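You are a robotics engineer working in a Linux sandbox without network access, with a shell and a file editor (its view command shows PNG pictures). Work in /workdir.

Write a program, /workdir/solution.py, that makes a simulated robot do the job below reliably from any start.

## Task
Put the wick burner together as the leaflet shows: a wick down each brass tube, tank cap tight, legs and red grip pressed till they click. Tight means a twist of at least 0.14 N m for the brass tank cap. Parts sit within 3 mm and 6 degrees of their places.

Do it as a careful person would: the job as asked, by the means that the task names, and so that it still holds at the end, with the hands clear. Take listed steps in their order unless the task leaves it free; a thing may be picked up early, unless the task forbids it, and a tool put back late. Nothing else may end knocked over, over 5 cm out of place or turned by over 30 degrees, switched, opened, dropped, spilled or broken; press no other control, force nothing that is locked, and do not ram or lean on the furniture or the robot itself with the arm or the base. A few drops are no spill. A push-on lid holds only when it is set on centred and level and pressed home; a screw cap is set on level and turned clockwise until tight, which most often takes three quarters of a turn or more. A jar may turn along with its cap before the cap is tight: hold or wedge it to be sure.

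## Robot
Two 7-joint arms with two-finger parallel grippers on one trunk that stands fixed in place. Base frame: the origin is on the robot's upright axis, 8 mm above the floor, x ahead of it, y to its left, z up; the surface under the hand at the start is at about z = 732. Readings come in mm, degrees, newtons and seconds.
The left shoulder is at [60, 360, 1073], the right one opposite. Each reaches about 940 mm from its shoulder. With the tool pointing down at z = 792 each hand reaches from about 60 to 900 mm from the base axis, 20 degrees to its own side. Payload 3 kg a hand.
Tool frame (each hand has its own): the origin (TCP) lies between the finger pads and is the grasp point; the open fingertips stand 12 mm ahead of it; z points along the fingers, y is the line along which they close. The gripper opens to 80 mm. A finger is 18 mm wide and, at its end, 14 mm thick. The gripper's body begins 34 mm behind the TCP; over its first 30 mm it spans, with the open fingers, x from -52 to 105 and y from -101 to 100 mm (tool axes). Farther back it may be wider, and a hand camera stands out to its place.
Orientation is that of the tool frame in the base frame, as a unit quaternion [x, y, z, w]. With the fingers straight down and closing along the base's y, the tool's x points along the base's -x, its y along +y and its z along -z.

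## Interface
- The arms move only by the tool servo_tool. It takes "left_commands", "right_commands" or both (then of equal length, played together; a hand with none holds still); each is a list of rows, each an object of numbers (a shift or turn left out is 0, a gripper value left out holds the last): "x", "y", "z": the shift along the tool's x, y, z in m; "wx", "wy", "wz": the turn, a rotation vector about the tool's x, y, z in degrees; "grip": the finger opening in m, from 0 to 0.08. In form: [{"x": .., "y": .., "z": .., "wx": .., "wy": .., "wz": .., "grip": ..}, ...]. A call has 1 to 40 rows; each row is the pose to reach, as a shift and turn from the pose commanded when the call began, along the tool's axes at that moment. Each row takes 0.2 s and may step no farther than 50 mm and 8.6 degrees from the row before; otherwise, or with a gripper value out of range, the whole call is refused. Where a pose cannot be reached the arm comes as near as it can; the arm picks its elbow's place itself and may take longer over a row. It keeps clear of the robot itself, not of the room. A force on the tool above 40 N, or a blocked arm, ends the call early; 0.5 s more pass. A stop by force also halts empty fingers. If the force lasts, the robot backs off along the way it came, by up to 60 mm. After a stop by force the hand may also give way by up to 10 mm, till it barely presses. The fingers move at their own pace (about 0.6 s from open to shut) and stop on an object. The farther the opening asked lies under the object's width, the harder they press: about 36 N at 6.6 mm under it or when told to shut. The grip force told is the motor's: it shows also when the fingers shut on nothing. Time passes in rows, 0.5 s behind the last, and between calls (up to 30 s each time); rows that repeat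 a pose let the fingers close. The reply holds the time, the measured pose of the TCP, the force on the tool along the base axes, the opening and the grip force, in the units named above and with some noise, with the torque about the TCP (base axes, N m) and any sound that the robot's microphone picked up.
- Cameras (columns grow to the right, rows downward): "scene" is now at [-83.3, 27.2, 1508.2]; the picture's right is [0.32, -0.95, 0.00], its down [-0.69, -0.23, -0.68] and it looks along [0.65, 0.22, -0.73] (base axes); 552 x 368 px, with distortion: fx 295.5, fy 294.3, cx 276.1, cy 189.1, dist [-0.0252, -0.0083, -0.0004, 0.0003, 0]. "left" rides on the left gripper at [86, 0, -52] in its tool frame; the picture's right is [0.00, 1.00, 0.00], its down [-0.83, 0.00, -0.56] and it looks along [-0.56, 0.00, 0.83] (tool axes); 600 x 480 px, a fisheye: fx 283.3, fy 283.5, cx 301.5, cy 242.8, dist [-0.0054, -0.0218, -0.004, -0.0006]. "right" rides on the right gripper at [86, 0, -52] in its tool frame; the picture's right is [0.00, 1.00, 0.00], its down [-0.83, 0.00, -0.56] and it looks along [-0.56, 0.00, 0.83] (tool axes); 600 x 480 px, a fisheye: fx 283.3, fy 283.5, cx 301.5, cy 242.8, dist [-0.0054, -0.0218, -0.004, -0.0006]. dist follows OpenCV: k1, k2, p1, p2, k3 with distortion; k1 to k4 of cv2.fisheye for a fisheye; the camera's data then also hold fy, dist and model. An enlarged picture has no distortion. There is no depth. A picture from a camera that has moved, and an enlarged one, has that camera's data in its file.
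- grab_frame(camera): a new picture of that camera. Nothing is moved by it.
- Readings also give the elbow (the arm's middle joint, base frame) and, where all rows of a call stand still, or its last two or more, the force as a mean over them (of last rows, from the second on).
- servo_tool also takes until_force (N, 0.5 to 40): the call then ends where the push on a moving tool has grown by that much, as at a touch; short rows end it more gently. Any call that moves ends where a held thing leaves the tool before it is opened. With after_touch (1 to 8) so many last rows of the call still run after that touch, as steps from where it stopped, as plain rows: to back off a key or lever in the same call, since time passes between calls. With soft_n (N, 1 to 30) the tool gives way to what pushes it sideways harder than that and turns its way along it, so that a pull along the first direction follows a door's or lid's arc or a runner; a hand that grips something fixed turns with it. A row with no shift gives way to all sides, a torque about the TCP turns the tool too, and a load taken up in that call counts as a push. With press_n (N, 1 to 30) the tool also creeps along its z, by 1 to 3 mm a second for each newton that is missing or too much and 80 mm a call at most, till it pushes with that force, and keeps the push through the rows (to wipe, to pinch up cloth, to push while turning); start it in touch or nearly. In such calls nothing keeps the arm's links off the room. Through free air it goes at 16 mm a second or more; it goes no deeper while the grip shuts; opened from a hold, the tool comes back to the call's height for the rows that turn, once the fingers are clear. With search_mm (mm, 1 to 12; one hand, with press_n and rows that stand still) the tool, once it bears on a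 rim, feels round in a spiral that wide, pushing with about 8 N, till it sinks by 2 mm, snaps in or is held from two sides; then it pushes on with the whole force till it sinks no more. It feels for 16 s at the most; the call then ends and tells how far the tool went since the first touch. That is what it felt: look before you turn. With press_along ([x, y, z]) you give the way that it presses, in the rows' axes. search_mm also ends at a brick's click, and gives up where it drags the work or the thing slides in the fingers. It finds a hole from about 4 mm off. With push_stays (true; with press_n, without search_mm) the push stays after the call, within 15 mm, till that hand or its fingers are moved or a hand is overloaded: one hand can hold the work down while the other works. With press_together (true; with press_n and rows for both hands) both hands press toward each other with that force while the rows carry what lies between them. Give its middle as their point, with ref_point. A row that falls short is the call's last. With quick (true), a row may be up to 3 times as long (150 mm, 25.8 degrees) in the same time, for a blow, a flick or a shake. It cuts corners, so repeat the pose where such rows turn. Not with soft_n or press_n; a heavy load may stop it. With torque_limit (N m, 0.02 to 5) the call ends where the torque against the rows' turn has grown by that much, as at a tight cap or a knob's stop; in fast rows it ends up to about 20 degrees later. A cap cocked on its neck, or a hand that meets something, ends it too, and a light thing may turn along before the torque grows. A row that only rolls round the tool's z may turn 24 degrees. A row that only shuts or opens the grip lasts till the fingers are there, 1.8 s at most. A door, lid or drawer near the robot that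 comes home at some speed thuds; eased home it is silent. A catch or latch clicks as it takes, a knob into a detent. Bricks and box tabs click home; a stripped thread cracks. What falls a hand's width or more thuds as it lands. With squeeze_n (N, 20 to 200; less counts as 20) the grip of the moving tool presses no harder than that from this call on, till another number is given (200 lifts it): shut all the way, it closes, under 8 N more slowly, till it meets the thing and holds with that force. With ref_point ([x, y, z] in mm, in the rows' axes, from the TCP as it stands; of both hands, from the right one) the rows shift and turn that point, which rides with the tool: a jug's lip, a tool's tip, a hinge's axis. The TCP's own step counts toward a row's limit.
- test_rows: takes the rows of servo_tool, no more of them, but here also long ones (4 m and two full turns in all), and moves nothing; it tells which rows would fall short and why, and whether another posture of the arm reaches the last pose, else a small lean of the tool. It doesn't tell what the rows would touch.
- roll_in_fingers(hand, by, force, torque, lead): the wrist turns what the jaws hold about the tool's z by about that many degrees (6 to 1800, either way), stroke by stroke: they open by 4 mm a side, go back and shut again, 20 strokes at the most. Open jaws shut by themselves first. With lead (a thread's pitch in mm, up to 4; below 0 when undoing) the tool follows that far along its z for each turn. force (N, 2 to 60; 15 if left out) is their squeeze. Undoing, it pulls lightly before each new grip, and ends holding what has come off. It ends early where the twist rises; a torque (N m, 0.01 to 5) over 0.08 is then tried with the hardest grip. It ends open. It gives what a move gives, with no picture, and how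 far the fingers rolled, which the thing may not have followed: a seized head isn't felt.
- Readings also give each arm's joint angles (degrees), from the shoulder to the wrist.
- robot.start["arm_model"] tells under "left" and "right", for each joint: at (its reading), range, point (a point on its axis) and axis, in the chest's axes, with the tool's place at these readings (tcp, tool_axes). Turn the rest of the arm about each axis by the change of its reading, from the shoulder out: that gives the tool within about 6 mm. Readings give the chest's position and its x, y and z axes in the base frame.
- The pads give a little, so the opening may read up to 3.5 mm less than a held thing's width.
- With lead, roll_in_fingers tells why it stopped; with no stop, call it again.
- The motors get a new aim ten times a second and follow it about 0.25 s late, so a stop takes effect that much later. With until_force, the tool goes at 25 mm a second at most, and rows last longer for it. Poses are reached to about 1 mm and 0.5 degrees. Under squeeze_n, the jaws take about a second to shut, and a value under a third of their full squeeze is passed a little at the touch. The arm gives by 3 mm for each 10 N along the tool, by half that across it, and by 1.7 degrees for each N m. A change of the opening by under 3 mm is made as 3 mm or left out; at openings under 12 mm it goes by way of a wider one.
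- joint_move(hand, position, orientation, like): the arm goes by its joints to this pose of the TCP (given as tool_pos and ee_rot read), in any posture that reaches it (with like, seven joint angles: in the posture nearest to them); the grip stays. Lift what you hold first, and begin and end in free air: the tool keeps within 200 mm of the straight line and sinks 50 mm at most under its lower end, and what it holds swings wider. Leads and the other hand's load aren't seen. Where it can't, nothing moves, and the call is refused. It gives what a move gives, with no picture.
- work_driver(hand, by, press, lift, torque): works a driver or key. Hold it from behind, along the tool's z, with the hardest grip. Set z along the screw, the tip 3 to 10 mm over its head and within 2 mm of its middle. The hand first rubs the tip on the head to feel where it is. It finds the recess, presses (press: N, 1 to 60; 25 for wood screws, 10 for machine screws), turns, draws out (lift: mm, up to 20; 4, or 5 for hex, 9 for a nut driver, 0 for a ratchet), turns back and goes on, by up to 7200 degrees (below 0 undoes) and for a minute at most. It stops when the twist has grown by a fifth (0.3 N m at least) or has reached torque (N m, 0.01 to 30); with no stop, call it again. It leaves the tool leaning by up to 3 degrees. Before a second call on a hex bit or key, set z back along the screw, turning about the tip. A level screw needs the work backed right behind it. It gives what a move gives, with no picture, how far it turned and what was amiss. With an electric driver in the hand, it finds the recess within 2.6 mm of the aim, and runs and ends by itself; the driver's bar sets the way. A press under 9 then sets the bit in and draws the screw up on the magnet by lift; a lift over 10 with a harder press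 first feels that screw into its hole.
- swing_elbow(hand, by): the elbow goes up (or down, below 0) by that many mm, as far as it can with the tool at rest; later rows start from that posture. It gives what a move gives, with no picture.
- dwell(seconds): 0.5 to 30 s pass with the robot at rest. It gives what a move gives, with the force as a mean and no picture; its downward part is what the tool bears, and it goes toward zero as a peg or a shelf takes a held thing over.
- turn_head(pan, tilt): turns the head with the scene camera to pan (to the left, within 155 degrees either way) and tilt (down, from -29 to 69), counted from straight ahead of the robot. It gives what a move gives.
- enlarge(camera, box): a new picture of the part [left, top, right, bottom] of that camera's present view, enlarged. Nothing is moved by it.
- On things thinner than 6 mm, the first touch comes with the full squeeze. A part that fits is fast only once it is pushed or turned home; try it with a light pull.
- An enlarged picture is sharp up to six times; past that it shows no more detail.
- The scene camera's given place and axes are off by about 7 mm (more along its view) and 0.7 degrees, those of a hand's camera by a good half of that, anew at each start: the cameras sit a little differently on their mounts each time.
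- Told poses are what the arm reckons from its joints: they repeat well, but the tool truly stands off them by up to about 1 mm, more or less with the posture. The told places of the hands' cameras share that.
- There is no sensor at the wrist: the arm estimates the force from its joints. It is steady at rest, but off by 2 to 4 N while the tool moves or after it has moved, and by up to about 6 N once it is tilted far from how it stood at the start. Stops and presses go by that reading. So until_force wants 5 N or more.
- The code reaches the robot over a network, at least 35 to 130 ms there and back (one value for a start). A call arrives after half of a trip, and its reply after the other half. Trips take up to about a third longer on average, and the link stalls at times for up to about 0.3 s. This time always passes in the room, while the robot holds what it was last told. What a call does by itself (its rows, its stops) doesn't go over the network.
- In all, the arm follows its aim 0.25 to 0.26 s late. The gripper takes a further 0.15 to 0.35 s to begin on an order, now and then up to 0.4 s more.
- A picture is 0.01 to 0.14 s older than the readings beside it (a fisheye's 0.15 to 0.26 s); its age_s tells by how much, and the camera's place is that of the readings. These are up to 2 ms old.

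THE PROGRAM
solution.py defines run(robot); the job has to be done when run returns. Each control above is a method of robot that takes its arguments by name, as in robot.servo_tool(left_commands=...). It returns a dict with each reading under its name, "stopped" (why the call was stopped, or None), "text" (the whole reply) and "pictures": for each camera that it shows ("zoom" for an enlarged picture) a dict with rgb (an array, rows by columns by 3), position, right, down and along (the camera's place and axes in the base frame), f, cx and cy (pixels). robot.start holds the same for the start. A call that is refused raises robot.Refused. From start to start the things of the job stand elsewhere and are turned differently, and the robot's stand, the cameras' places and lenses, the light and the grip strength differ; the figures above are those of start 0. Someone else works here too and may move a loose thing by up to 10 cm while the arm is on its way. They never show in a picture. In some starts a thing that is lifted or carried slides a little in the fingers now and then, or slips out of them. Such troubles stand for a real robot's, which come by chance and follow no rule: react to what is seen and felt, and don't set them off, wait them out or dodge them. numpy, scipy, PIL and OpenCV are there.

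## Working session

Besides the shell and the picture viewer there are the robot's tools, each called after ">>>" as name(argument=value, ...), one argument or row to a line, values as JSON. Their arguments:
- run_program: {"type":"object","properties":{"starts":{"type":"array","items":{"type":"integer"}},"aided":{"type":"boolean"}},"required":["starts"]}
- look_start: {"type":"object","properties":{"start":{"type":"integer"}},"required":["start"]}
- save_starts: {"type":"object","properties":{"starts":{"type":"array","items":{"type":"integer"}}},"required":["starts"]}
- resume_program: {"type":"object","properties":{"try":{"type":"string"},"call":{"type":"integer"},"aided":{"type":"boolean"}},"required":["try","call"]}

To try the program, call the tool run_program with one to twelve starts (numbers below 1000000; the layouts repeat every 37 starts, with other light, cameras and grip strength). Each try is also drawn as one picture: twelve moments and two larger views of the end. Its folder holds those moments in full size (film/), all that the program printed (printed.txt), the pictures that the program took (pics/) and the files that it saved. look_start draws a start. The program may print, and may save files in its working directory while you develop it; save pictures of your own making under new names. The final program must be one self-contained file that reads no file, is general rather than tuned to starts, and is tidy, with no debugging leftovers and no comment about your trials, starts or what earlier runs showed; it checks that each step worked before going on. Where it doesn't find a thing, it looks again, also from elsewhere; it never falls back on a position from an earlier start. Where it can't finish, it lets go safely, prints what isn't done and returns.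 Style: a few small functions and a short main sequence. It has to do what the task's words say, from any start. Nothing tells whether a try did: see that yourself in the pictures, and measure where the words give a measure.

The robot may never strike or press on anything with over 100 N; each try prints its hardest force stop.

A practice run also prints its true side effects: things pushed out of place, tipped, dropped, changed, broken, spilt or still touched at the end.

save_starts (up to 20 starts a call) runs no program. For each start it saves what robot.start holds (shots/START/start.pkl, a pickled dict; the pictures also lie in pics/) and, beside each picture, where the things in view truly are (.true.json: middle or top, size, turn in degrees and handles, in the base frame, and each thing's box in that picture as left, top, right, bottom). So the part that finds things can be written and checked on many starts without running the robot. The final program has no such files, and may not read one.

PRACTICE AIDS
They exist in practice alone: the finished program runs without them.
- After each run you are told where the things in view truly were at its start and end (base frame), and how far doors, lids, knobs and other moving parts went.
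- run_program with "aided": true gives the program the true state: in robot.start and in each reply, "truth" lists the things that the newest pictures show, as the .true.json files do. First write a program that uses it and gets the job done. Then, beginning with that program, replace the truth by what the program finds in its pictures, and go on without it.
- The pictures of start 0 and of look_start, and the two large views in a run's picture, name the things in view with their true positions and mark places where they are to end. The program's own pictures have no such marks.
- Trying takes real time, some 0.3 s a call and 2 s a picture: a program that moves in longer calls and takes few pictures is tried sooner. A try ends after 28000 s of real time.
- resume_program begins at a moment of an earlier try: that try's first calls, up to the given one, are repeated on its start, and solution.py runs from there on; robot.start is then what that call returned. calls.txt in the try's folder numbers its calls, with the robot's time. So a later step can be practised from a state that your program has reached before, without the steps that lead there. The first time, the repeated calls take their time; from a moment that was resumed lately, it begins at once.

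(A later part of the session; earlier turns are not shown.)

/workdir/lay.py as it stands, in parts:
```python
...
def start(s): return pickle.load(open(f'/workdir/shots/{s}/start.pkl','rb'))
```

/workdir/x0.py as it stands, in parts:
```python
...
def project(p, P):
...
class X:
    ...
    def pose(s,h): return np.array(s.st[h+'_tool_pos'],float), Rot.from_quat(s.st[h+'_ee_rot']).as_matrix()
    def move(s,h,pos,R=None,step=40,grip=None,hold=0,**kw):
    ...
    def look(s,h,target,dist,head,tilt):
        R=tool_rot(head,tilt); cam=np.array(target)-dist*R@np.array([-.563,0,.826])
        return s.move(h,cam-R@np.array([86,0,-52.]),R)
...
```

View /workdir/v/a.png

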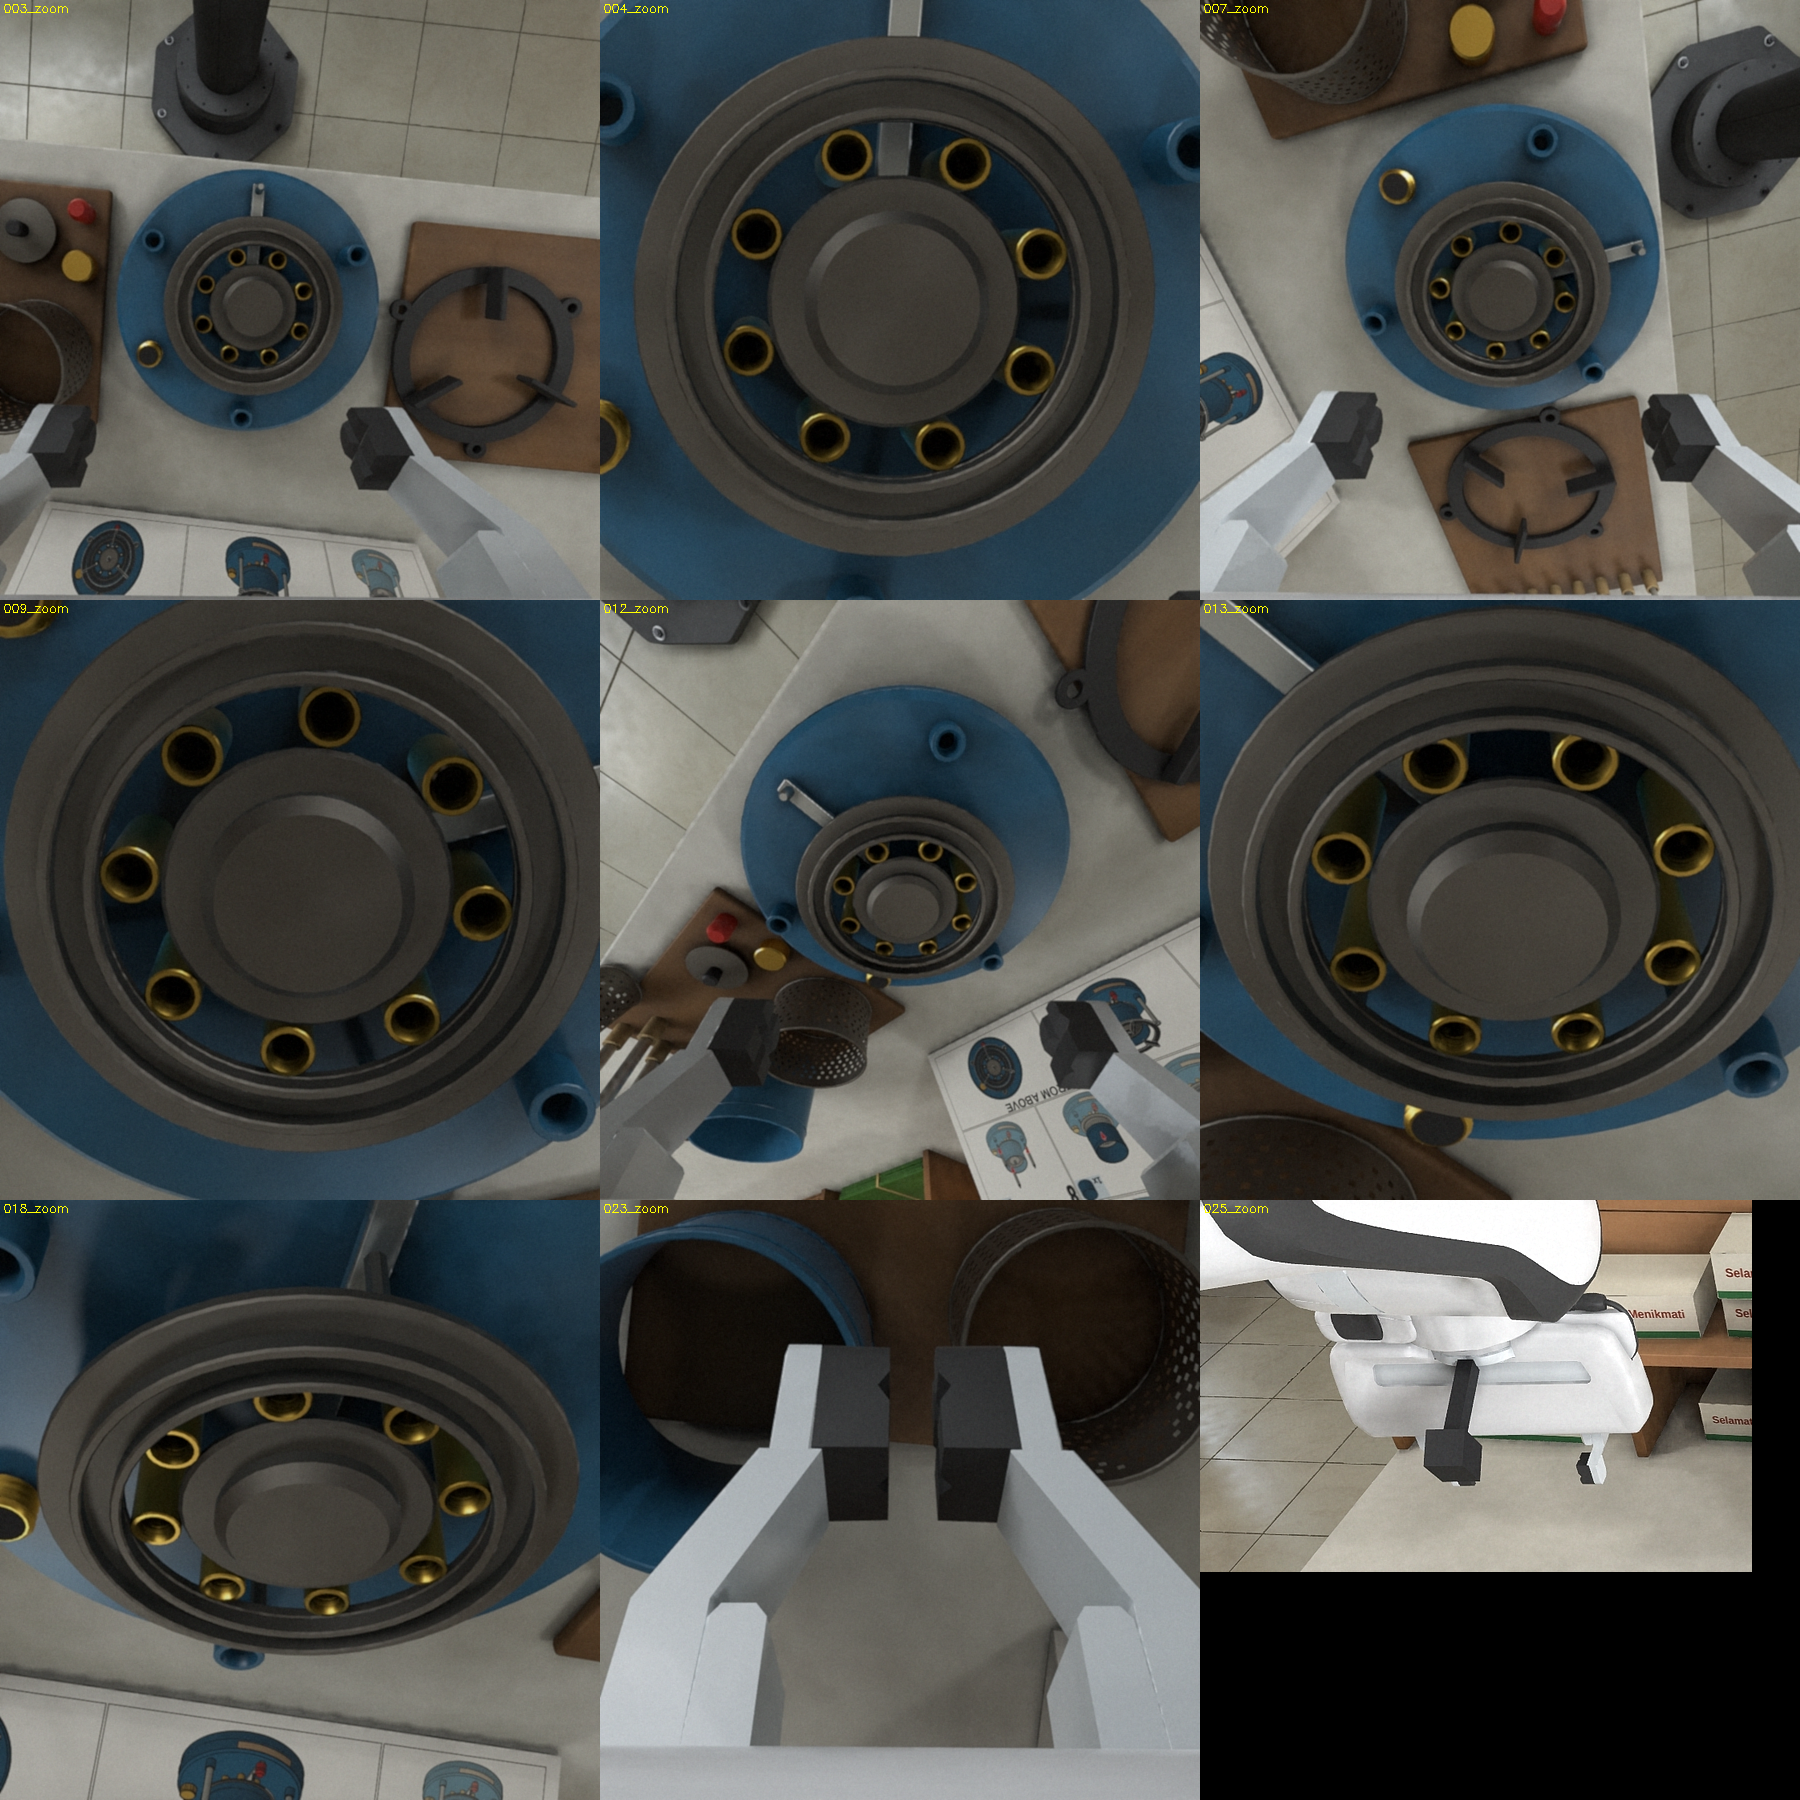

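```bash
cd /workdir; cat x0.py > solution.py; cat >> solution.py <<'E'
def run(robot):
    x=X(robot); D=[]
    g=lambda n:[np.array(t['centre']) for t in robot.start['truth'] if n in t['name']]
    def shot(h,name,P,rad):
        p0,R=x.pose(h); p=dict(robot.start['pictures'][h]); p.update(position=p0+R@[86,0,-52],right=R@[0,1,0],down=R@[-.826,0,-.563],along=R@[-.563,0,.826])
        u,v=project(p,P); half=max(48,283*rad/np.linalg.norm(P-p['position']))
        z=robot.enlarge(camera=h,box=[max(0,int(u-half)),max(0,int(v-half)),min(600,int(u+half)),min(480,int(v+half))])['pictures']['zoom']
        D.append(dict(z,name=name,hand=h,tp=p0,tR=R,opening=x.st[h+'_opening']))
    c=g('tank')[0]+[0,0,30]
    h='right'
    x.move('left',[450,450,1090])
    for head,tilt,dist in [(0,15,220),(70,15,230),(-50,0,200),(10,-20,260),(135,20,220),(170,-5,220)]:
        x.look(h,c,dist,head,tilt)
        shot(h,'tubes',c,60); shot(h,'tank',c-[0,0,15],110)
    x.look(h,c,260,90,10)
    x.look(h,c,260,0,10)
    for op in [80,40,15,0,80]:
        x.move(h,x.pose(h)[0],grip=op,hold=3); p0,R=x.pose(h)
        shot(h,'fing',p0,op/2+20)
        if op>30:
            for s in (-1,1): shot(h,'fing1',p0+R@[0,s*(op/2+6),0],18)
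    S=g('flame')[0]
    for head,tilt,dist in [(0,30,200),(-60,-5,230),(30,-10,230)]:
        x.look(h,S+[0,40,0],dist,head,tilt)
        shot(h,'spreader',S,40); shot(h,'cap',np.array([612,-172,763]),25); shot(h,'grip',np.array([557,-168,767]),25)
    for head,tilt,dist in [(0,30,260),(-70,-5,280),(60,-10,280)]:
        x.look(h,np.array([600,-340,800]),dist,head,tilt)
        shot(h,'small',g('small')[0],50); shot(h,'large',g('large')[0],70); shot(h,'jacket',g('jacket')[0],85); shot(h,'legs',g('leg')[0]+[15,-15,0],80);shot(h,'legtop',g('leg')[0]+[15,-15,60],40)
    h='left'
    W=g('cotton')
    for head,tilt,dist in [(0,20,220),(-70,-5,230),(70,-10,230)]:
        x.look(h,np.array([680,340,780]),dist,head,tilt)
        shot(h,'ring',g('pan')[0],105); shot(h,'wick',W[2],40); shot(h,'wicks',W[4],120)
    x.move('right',[450,-400,1090])
    for head,tilt,dist in [(0,15,220),(-70,15,230),(50,0,200),(-10,-20,260),(-135,20,220)]:
        x.look(h,c,dist,head,tilt)
        shot(h,'tubes',c,60)
    for op in [80,15]:
        x.move(h,x.pose(h)[0],grip=op,hold=3); p0,R=x.pose(h)
        shot(h,'fing',p0,op/2+20)
        if op>30:
            for s in (-1,1): shot(h,'fing1',p0+R@[0,s*(op/2+6),0],18)
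    pickle.dump(D,open('D.pkl','wb'))
E
```

```text
(no output)
```

>>> run_program(
  starts=[7],
  aided=true,
)

```text
start 7: the program ran to its end; ended at 83 s after 96 calls; force stops 0; side effects: none; picture: runs/005_start7/film.png
truly, at the start (base frame, mm): wick burner tank middle [645.0, -5.0, 789.0], turned -93.0 degrees; cotton wick middle [602.0, 432.0, 780.0], turned -5.0 degrees; cotton wick middle [632.0, 430.0, 780.0], turned -5.0 degrees; cotton wick middle [662.0, 427.0, 780.0], turned -5.0 degrees; cotton wick middle [692.0, 424.0, 780.0], turned -5.0 degrees; cotton wick middle [722.0, 422.0, 780.0], turned -5.0 degrees; cotton wick middle [752.0, 419.0, 780.0], turned -5.0 degrees; cotton wick middle [782.0, 417.0, 780.0], turned -5.0 degrees; cotton wick middle [812.0, 414.0, 780.0], turned -5.0 degrees; small pierced sleeve middle [493.0, -337.0, 783.0], turned -112.0 degrees; large pierced sleeve middle [701.0, -221.0, 787.0], turned 175.0 degrees; burner jacket middle [715.0, -386.0, 799.0], turned 8.0 degrees; flame spreader middle [575.0, -225.0, 768.0], turned 175.0 degrees; pan ring middle [708.0, 243.0, 767.0], turned -89.0 degrees; burner leg middle [529.0, -411.0, 832.0], turned 175.0 degrees; burner leg middle [578.0, -416.0, 832.0], turned 175.0 degrees
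truly, at the end (base frame, mm): wick burner tank middle [645.0, -5.0, 789.0], turned -93.0 degrees; cotton wick middle [602.0, 432.0, 780.0], turned -5.0 degrees; cotton wick middle [632.0, 430.0, 780.0], turned -5.0 degrees; cotton wick middle [662.0, 427.0, 780.0], turned -5.0 degrees; cotton wick middle [692.0, 424.0, 780.0], turned -5.0 degrees; cotton wick middle [722.0, 422.0, 780.0], turned -5.0 degrees; cotton wick middle [752.0, 419.0, 780.0], turned -5.0 degrees; cotton wick middle [782.0, 417.0, 780.0], turned -5.0 degrees; cotton wick middle [812.0, 414.0, 780.0], turned -5.0 degrees; small pierced sleeve middle [493.0, -337.0, 783.0], turned -112.0 degrees; large pierced sleeve middle [701.0, -221.0, 787.0], turned 175.0 degrees; burner jacket middle [715.0, -386.0, 799.0], turned 8.0 degrees; flame spreader middle [575.0, -225.0, 768.0], turned 175.0 degrees; pan ring middle [708.0, 243.0, 767.0], turned -89.0 degrees; burner leg middle [529.0, -411.0, 832.0], turned 175.0 degrees; burner leg middle [578.0, -416.0, 832.0], turned 175.0 degrees
.0, 0.2, -0.8] 80.0 None [] 38.4 [32.8, 12.6, -7.2, 130.4, -6.5, 36.7, 91.2]
move right [ 517.2 -218.4  896.3] -> [518.2, -219.1, 897.0] rot err [0.21 0.19 0.27] [-2.1, 0.1, 2.0] 80.0 None [] 41.7 [15.9, 3.5, 1.4, 147.7, 7.2, 19.3, -19.6]
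move right [ 629.1 -340.   971.1] -> [627.9, -340.1, 970.9] rot err [-0.28  0.02 -0.16] [2.6, 0.8, 0.2] 80.0 None [] 44.0 [8.1, 28.2, -7.6, 91.8, 3.6, 90.3, -0.3]
move right [ 570.2 -258.3  972.4] -> [571.2, -257.6, 973.0] rot err [ 0.27 -0.21  0.22] [-1.1, 0.3, -0.5] 80.0 None [] 47.0 [22.5, 2.5, -10.1, 131.4, -6.1, 45.3, 86.5]
move right [ 549.2 -428.1  964.1] -> [548.2, -428.6, 964.4] rot err [-0.16  0.37 -0.  ] [-2.6, 0.5, 0.7] 80.0 None [] 51.4 [13.6, -1.9, -23.6, 138.8, 13.1, 40.5, -79.9]
move left [688.8 340.  914.8] -> [689.0, 340.1, 915.4] rot err [0.15 0.04 0.21] [0.8, 0.2, 0.0] 80.0 None [] 53.9 [2.9, 35.7, -1.6, 87.6, 1.5, 76.7, 1.0]
move left [661.1 392.  913.7] -> [661.8, 391.5, 913.0] rot err [ 0.14 -0.42 -0.26] [0.9, 1.1, -0.3] 80.0 None [] 56.6 [-13.7, 20.4, 10.2, 116.9, 1.7, 41.3, -75.7]
move left [657.2 277.2 908.3] -> [656.8, 277.7, 909.0] rot err [-0.23  0.31  0.08] [-0.2, 0.7, 0.5] 80.0 None [] 61.1 [25.1, 21.5, -16.0, 116.8, -5.8, 41.2, 84.6]
move right [ 450 -400 1090] -> [450.6, -399.6, 1089.8] rot err [0. 0. 0.] [-2.8, 0.4, 0.6] 80.0 None [] 63.6 [12.3, -32.3, -19.8, 146.9, -1.8, 59.8, -64.0]
move left [642.   -5.  954.1] -> [642.0, -4.5, 954.0] rot err [ 0.1  -0.18 -0.13] [2.1, 2.8, -0.5] 80.0 None [] 66.2 [24.8, 39.7, 7.4, 76.0, 2.8, 77.4, 30.0]
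move left [6.428e+02 9.000e-01 9.635e+02] -> [643.1, 0.2, 963.6] rot err [-0.26  0.18  0.15] [1.0, -0.4, 1.2] 80.0 None [] 68.8 [23.9, 38.9, 13.9, 76.7, -17.0, 78.6, -28.7]
move left [627.9 -25.4 932.2] -> [627.6, -25.7, 931.8] rot err [ 0.2  -0.16  0.16] [3.3, -0.1, 0.8] 80.0 None [] 72.6 [36.3, 32.3, -2.5, 93.5, 1.3, 54.3, 83.7]
move left [534.3  14.5 951.3] -> [535.0, 15.6, 952.1] rot err [-0.12  0.12 -0.51] [2.4, -0.2, 0.8] 80.0 None [] 74.8 [35.8, 9.9, 0.1, 130.8, -22.0, 22.6, 44.6]
move left [638.8 -11.2 953.8] -> [639.0, -10.7, 954.1] rot err [0.13 0.09 0.19] [2.2, 0.7, 0.3] 80.0 None [] 78.9 [24.3, 30.9, 14.9, 94.6, -33.1, 57.3, -79.3]
move left [639.  -10.7 954.1] -> [638.8, -10.5, 954.0] rot err [-0.02 -0.01  0.1 ] [2.0, 0.9, 0.0] 80.0 None [] 80.3 [24.3, 30.9, 14.9, 94.6, -33.1, 57.3, -79.0]
move left [638.8 -10.5 954. ] -> [638.8, -10.5, 953.9] rot err [0. 0. 0.] [1.8, 0.7, 0.1] 15.0 None [] 82.5 [24.3, 30.9, 14.9, 94.6, -33.1, 57.3, -79.0]
```

```bash
cd /workdir; ls runs/* -d; ls runs/005*; cut -c1-200 runs/005*/printed.txt
```

```text
runs/003_start0
runs/004_start7
runs/005_start7
D.pkl
calls.txt
film
film.png
pics
printed.txt
solution.py
move left [ 450  450 1090] -> [449.1, 449.9, 1089.8] rot err [-0.11 -0.11  0.  ] [0.2, -0.4, 0.2] 80.0 None [] 1.6 [-3.8, -27.3, -8.4, 143.1, -4.1, 63.9, -9.6]
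move right [642.   -5.  954.1] -> [641.9, -4.7, 953.4] rot err [-0.34  0.06  0.04] [-0.7, 0.8, -0.2] 80.0 None [] 3.7 [21.3, 39.1, 11.2, 77.5, 0.4, 77.1, 30.7]
move right [642.8 -10.9 963.5] -> [642.8, -10.9, 964.6] rot err [0.33 0.11 0.01] [-2.2, -1.0, -0.6] 80.0 None [] 6.2 [20.3, 37.8, 17.6, 79.2, -19.3, 77.8, -28.2]
move right [627.9  15.4 932.2] -> [628.2, 14.8, 932.1] rot err [ 0.11 -0.3  -0.05] [-2.0, 0.1, 0.2] 80.0 None [] 10.1 [32.6, 31.1, 1.0, 95.4, -0.8, 53.1, 84.0]
move right [534.3 -24.5 951.3] -> [534.0, -23.5, 951.5] rot err [-0.07  0.1   0.24] [-2.0, -0.7, -0.3] 80.0 None [] 12.4 [31.6, 9.3, 3.7, 131.7, -23.8, 22.6, 45.5]
move right [638.8   1.2 953.8] -> [639.3, -0.3, 953.3] rot err [ 0.03 -0.08  0.01] [-2.6, 0.7, 1.1] 80.0 None [] 16.5 [21.1, 30.1, 17.5, 96.4, -34.8, 56.6, -78.7]
move right [693.3 -13.5 944.9] -> [692.7, -13.1, 944.7] rot err [-0.09  0.19 -0.22] [-0.1, -0.9, -0.7] 80.0 None [] 18.4 [7.1, 44.8, 29.9, 75.6, -18.6, 69.0, -132.2]
move right [645.  -36.2 989.8] -> [645.4, -36.8, 990.3] rot err [ 0.02 -0.28 -0.38] [-1.7, -0.1, 1.1] 80.0 None [] 21.3 [18.7, 29.0, 15.2, 90.0, -17.1, 68.1, -49.9]
move right [613.8  -5.  989.8] -> [613.1, -4.5, 990.0] rot err [-0.33  0.1   0.14] [-1.5, 1.0, 0.5] 80.0 None [] 24.3 [26.2, 28.6, 6.4, 89.0, 2.1, 71.2, 31.1]
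move right [613.1  -4.5 990. ] -> [613.1, -4.5, 990.0] rot err [0.03 0.   0.34] [-1.4, 0.8, 0.3] 80.0 None [] 25.6 [26.1, 28.6, 6.4, 89.0, 2.1, 71.3, 30.8]
move right [613.1  -4.5 990. ] -> [614.1, -4.4, 989.8] rot err [ 0.45  0.   -0.15] [-0.3, -0.1, 1.2] 40.0 None [] 27.6 [26.0, 28.7, 6.5, 88.9, 2.3, 71.1, 30.6]
move right [614.1  -4.4 989.8] -> [614.1, -4.5, 989.7] rot err [0. 0. 0.] [-0.2, 0.0, 1.2] 15.0 None [] 29.6 [26.0, 28.7, 6.5, 88.9, 2.3, 71.1, 30.6]
move right [614.1  -4.5 989.7] -> [614.1, -4.5, 989.7] rot err [0. 0. 0.] [-0.2, 0.1, 1.2] 0.0 None [] 31.4 [26.0, 28.7, 6.5, 88.9, 2.3, 71.1, 30.6]
move right [614.1  -4.5 989.7] -> [614.1, -4.5, 989.8] rot err [0. 0. 0.] [0.0, 0.0, 1.1] 80.0 None [] 33.9 [26.0, 28.7, 6.5, 88.9, 2.3, 71.1, 30.6]
move right [ 608.6 -185.   879.3] -> [607.9, -185.3, 880.0] rot err [0.14 0.13 0.08] [0.0, 0.5, 0.4] 80.0 None [] 35.8 [12.5, 35.4, 3.2, 94.2, 6.1, 79.8, 12.9]
move right [ 547.3 -137.1  901.7] -> [547.0, -136.6, 900.9] rot err [-0.36 -0.36 -0.21] [-2.0, 0.2, -0.8] 80.0 None [] 38.4 [32.8, 12.6, -7.2, 130.4, -6.5, 36.7, 91.2]
move right [ 517.2 -218.4  896.3] -> [518.2, -219.1, 897.0] rot err [0.21 0.19 0.27] [-2.1, 0.1, 2.0] 80.0 None [] 41.7 [15.9, 3.5, 1.4, 147.7, 7.2, 19.3, -19.6]
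move right [ 629.1 -340.   971.1] -> [627.9, -340.1, 970.9] rot err [-0.28  0.02 -0.16] [2.6, 0.8, 0.2] 80.0 None [] 44.0 [8.1, 28.2, -7.6, 91.8, 3.6, 90.3, -0.3]
move right [ 570.2 -258.3  972.4] -> [571.2, -257.6, 973.0] rot err [ 0.27 -0.21  0.22] [-1.1, 0.3, -0.5] 80.0 None [] 47.0 [22.5, 2.5, -10.1, 131.4, -6.1, 45.3, 86.5]
move right [ 549.2 -428.1  964.1] -> [548.2, -428.6, 964.4] rot err [-0.16  0.37 -0.  ] [-2.6, 0.5, 0.7] 80.0 None [] 51.4 [13.6, -1.9, -23.6, 138.8, 13.1, 40.5, -79.9]
move left [688.8 340.  914.8] -> [689.0, 340.1, 915.4] rot err [0.15 0.04 0.21] [0.8, 0.2, 0.0] 80.0 None [] 53.9 [2.9, 35.7, -1.6, 87.6, 1.5, 76.7, 1.0]
move left [661.1 392.  913.7] -> [661.8, 391.5, 913.0] rot err [ 0.14 -0.42 -0.26] [0.9, 1.1, -0.3] 80.0 None [] 56.6 [-13.7, 20.4, 10.2, 116.9, 1.7, 41.3, -75.7]
move left [657.2 277.2 908.3] -> [656.8, 277.7, 909.0] rot err [-0.23  0.31  0.08] [-0.2, 0.7, 0.5] 80.0 None [] 61.1 [25.1, 21.5, -16.0, 116.8, -5.8, 41.2, 84.6]
move right [ 450 -400 1090] -> [450.6, -399.6, 1089.8] rot err [0. 0. 0.] [-2.8, 0.4, 0.6] 80.0 None [] 63.6 [12.3, -32.3, -19.8, 146.9, -1.8, 59.8, -64.0]
move left [642.   -5.  954.1] -> [642.0, -4.5, 954.0] rot err [ 0.1  -0.18 -0.13] [2.1, 2.8, -0.5] 80.0 None [] 66.2 [24.8, 39.7, 7.4, 76.0, 2.8, 77.4, 30.0]
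move left [6.428e+02 9.000e-01 9.635e+02] -> [643.1, 0.2, 963.6] rot err [-0.26  0.18  0.15] [1.0, -0.4, 1.2] 80.0 None [] 68.8 [23.9, 38.9, 13.9, 76.7, -17.0, 78.6, -28.7]
move left [627.9 -25.4 932.2] -> [627.6, -25.7, 931.8] rot err [ 0.2  -0.16  0.16] [3.3, -0.1, 0.8] 80.0 None [] 72.6 [36.3, 32.3, -2.5, 93.5, 1.3, 54.3, 83.7]
move left [534.3  14.5 951.3] -> [535.0, 15.6, 952.1] rot err [-0.12  0.12 -0.51] [2.4, -0.2, 0.8] 80.0 None [] 74.8 [35.8, 9.9, 0.1, 130.8, -22.0, 22.6, 44.6]
move left [638.8 -11.2 953.8] -> [639.0, -10.7, 954.1] rot err [0.13 0.09 0.19] [2.2, 0.7, 0.3] 80.0 None [] 78.9 [24.3, 30.9, 14.9, 94.6, -33.1, 57.3, -79.3]
move left [639.  -10.7 954.1] -> [638.8, -10.5, 954.0] rot err [-0.02 -0.01  0.1 ] [2.0, 0.9, 0.0] 80.0 None [] 80.3 [24.3, 30.9, 14.9, 94.6, -33.1, 57.3, -79.0]
move left [638.8 -10.5 954. ] -> [638.8, -10.5, 953.9] rot err [0. 0. 0.] [1.8, 0.7, 0.1] 15.0 None [] 82.5 [24.3, 30.9, 14.9, 94.6, -33.1, 57.3, -79.0]
```

```bash
cd /workdir; cat > u.py <<'E'
import pickle, numpy as np, cv2
def grid(ims,out,n=3,sc=1.0,names=None,gain=1.0):
    h=max(i.shape[0] for i in ims); w=max(i.shape[1] for i in ims); T=[]
    for k,i in enumerate(ims):
        if i.ndim==2: i=np.dstack([i]*3)
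        c=np.zeros((h,w,3),np.uint8); c[:i.shape[0],:i.shape[1]]=np.clip(i[...,::-1]*gain,0,255)
        c=cv2.resize(c,None,fx=sc,fy=sc,interpolation=cv2.INTER_CUBIC if sc>1 else cv2.INTER_AREA)
        if names is not None: cv2.putText(c,str(names[k]),(3,14),0,0.5,(0,255,255),1)
        T.append(c)
    while len(T)%n: T.append(np.zeros_like(T[0]))
    cv2.imwrite(out,np.vstack([np.hstack(T[r:r+n]) for r in range(0,len(T),n)]))
E
python3 - <<'E'
import sys; sys.path.insert(0,'/workdir')
from u import *
D=pickle.load(open('/workdir/runs/005_start7/D.pkl','rb'))
print([(i,d['name']) for i,d in enumerate(D)])
I=[13,18,24,25,26,35,36,37,39,48,49,5]
grid([D[i]['rgb'] for i in I],'/workdir/v/a.png',4,0.8,I,1.4)
E
```

```text
[(0, 'tubes'), (1, 'tank'), (2, 'tubes'), (3, 'tank'), (4, 'tubes'), (5, 'tank'), (6, 'tubes'), (7, 'tank'), (8, 'tubes'), (9, 'tank'), (10, 'tubes'), (11, 'tank'), (12, 'fing'), (13, 'fing1'), (14, 'fing1'), (15, 'fing'), (16, 'fing1'), (17, 'fing1'), (18, 'fing'), (19, 'fing'), (20, 'fing'), (21, 'fing1'), (22, 'fing1'), (23, 'spreader'), (24, 'cap'), (25, 'grip'), (26, 'spreader'), (27, 'cap'), (28, 'grip'), (29, 'spreader'), (30, 'cap'), (31, 'grip'), (32, 'small'), (33, 'large'), (34, 'jacket'), (35, 'legs'), (36, 'legtop'), (37, 'small'), (38, 'large'), (39, 'jacket'), (40, 'legs'), (41, 'legtop'), (42, 'small'), (43, 'large'), (44, 'jacket'), (45, 'legs'), (46, 'legtop'), (47, 'ring'), (48, 'wick'), (49, 'wicks'), (50, 'ring'), (51, 'wick'), (52, 'wicks'), (53, 'ring'), (54, 'wick'), (55, 'wicks'), (56, 'tubes'), (57, 'tubes'), (58, 'tubes'), (59, 'tubes'), (60, 'tubes'), (61, 'fing'), (62, 'fing1'), (63, 'fing1'), (64, 'fing')]
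```

View /workdir/v/a.png

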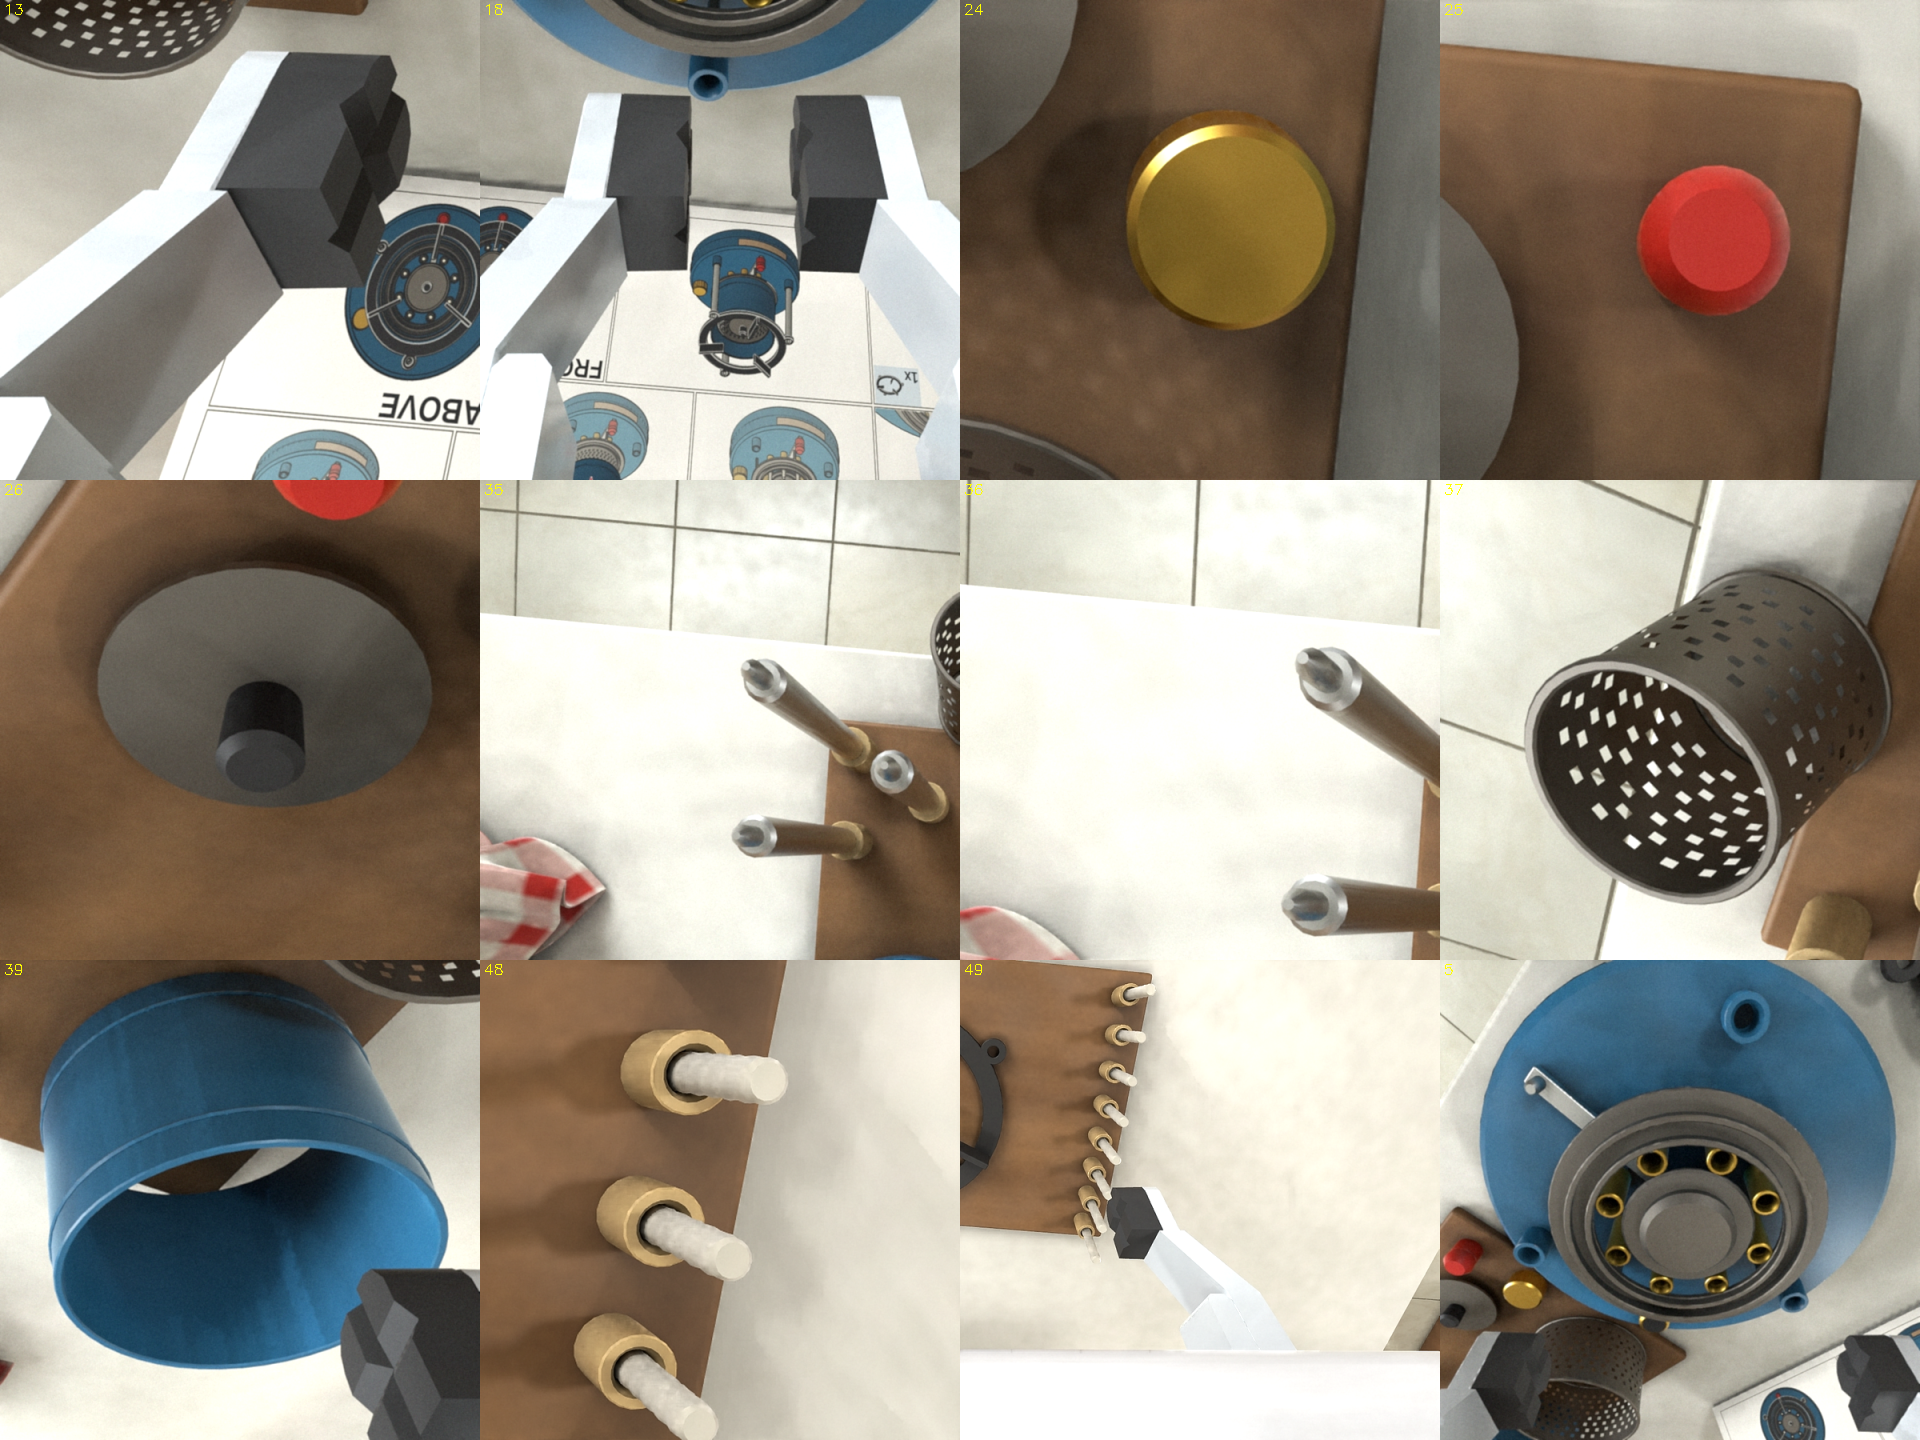

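```bash
cd /workdir; cat > geo.py <<'E'
import pickle, numpy as np, cv2
from scipy.spatial.transform import Rotation as Rot
from scipy.optimize import least_squares
from u import grid
class View:
    def __init__(s,d,m=np.zeros(6)):
        s.d=d; s.rgb=d['rgb']; s.img=cv2.GaussianBlur(np.sqrt(d['rgb'].astype(np.float32)+4)*16,(0,0),1.0); s.f=d['f']; s.c=np.array([d['cx'],d['cy']]); s.mount(m)
    def mount(s,m):
        d=s.d; A=np.array([d['right'],d['down'],d['along']]).T; A=Rot.from_matrix(A).as_matrix()
        s.pos=d['position']+A@m[:3]; s.A=A@Rot.from_rotvec(m[3:6],degrees=True).as_matrix(); return s
    def project(s,P):
        q=(np.asarray(P,float)-s.pos)@s.A; return s.c+s.f*q[...,:2]/q[...,2:]
    def ray(s,uv):
        uv=np.asarray(uv,float); q=np.concatenate([(uv-s.c)/s.f,np.ones(uv.shape[:-1]+(1,))],-1); return q@s.A.T
    def plane(s,uv,z):
        r=s.ray(uv); return s.pos+r*(z-s.pos[2])/r[...,2:]
    def sample(s,uv,img=None):
        return cv2.remap(s.img if img is None else img,uv[...,0].astype(np.float32),uv[...,1].astype(np.float32),cv2.INTER_LINEAR,borderMode=cv2.BORDER_REPLICATE)
def tri(vs,uvs):
    A=np.zeros((3,3));b=np.zeros(3)
    for v,uv in zip(vs,uvs):
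        r=v.ray(uv); r/=np.linalg.norm(r); M=np.eye(3)-np.outer(r,r); A+=M; b+=M@v.pos
    P=np.linalg.solve(A,b); return P,[np.round(v.project(P)-uv,1) for v,uv in zip(vs,uvs)]
def circle(c,r,n=60):
    a=np.arange(n)*2*np.pi/n; e=np.c_[np.cos(a),np.sin(a),0*a]; return np.asarray(c)+r*e, np.c_[-e[:,1],e[:,0],0*a]
def edges(v,P,T,reach):
    uv=v.project(P); t=v.project(P+0.1*T)-uv; t/=np.linalg.norm(t,axis=1)[:,None]+1e-9; n=np.c_[t[:,1],-t[:,0]]
    s=np.arange(-reach-1,reach+1.01,0.5); pr=v.sample(uv[:,None]+s[None,:,None]*n[:,None])
    g=np.linalg.norm(pr[:,2:]-pr[:,:-2],axis=2); s=s[1:-1]
    pk=(g[:,1:-1]>=g[:,2:])&(g[:,1:-1]>g[:,:-2]); sc=pk*g[:,1:-1]*np.exp(-0.5*(s[1:-1]/(0.7*reach))**2)
    k=sc.argmax(1)+1; i=np.arange(len(P)); a,b,c=g[i,k-1],g[i,k],g[i,k+1]
    off=s[k]+0.25*(a-c)/np.minimum(a-2*b+c,-1e-6)
    ok=(sc.max(1)>0)&(b>2.5)&(uv>3).all(1)&(uv<np.array(v.rgb.shape[1::-1])-3).all(1)
    return uv+n*np.where(ok,off,0)[:,None],n,ok*np.minimum(b/10,1)
def draw(v,P,col=(0,255,0),im=None,sc=1):
    im=cv2.resize(v.rgb,None,fx=sc,fy=sc,interpolation=cv2.INTER_CUBIC) if im is None else im
    for u in (v.project(P)+.5)*sc-.5:
        x,y=int(round(u[0])),int(round(u[1]))
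        if 0<=x<im.shape[1] and 0<=y<im.shape[0]: im[y,x]=col
    return im
def yellow(rgb):
    f=rgb.astype(np.float32); return np.clip(np.minimum(f[...,0],f[...,1]*1.2)-f[...,2]-12,0,40)
E
cat > g1.py <<'E'
from geo import *
from scipy.optimize import minimize
D=pickle.load(open('runs/005_start7/D.pkl','rb'))
M={}
for hand in ['right','left']:
    V=[View(d) for d in D if d['name']=='tubes' and d['hand']==hand]
    def tubes(p,R=40): a=np.radians(p[3]+22.5+45*np.arange(8)); return p[:3]+R*np.c_[np.cos(a),np.sin(a),0*a]
    obs=[]
    for v in V:
        y=yellow(v.rgb); p=np.array([645,-5,830,-93.])
        def sc(p,img): P=np.array([circle(c,5.7,24)[0] for c in tubes(p)]); return -v.sample(v.project(P),img).mean()
        yb=cv2.GaussianBlur(y,(0,0),4)
        p=min(([p[0]+dx,p[1]+dy,p[2]+dz,p[3]] for dx in range(-12,13,2) for dy in range(-12,13,2) for dz in (-6,0,6)),key=lambda q:sc(np.array(q),yb))
        for s in (4,2):
            yb=cv2.GaussianBlur(y,(0,0),s); p=minimize(sc,p,args=(yb,),method='Powell').x
        obs.append(v.project(tubes(p))); print(np.round(p,1))
    def res(q):
        return np.concatenate([(v.mount(q[:6]).project(tubes(q[6:10],q[10]))-o).ravel() for v,o in zip(V,obs)])
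    r=least_squares(res,np.r_[np.zeros(6),645,-5,830,-93,40]); print(hand,np.round(r.x,2),np.std(r.fun)); M[hand]=r.x
pickle.dump(M,open('M.pkl','wb'))
E
python3 g1.py; python3 - <<'E'
import sys; sys.path.insert(0,'/workdir')
from geo import *
D=pickle.load(open('/workdir/runs/005_start7/D.pkl','rb')); M=pickle.load(open('/workdir/M.pkl','rb'))
ims=[]
for i in [13,14,18,62,63,64]:
    d=D[i]; v=View(d,M[d['hand']]); o=d['opening']/2
    P=[]
    for s in (-1,1):
        for x in (-9,9):
            for y in (o,o+10): P+=[[x,s*y,z] for z in np.arange(-12,12,.4)]
            for z in (-12,12): P+=[[x,s*y,z] for y in np.arange(o,o+10,.4)]
    ims.append(draw(v,d['tp']+np.array(P)@d['tR'].T))
grid(ims,'/workdir/v/a.png',3,1,None,1.5)
E
```

```text
[638.2  -3.4 840.  -93.9]
[640.8 -12.7 841.9 -94.1]
[641.    3.1 837.  -93.8]
[629.5  -4.8 833.  -93.5]
[648.4 -12.1 841.8 -94.1]
[656.7 -10.1 835.8 -94.1]
right [  3.62  -1.23   4.83  -0.9   -1.68   1.86 645.84  -5.89 825.27 -96.23
  42.52] 1.4400647208896908
[644.2  -8.4 836.9 -93.4]
[642.1  -5.1 837.7 -93.5]
[645.6  -9.8 834.9 -93.5]
[637.   -5.8 833.4 -93.5]
[643.1  -2.8 838.3 -93.7]
left [ 7.2500e+00 -4.6800e+00  7.9000e+00 -3.1000e-01 -1.0800e+00  1.1600e+00
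  6.4515e+02 -5.1100e+00  8.2366e+02 -9.4950e+01  4.1030e+01] 1.004699730225986
```

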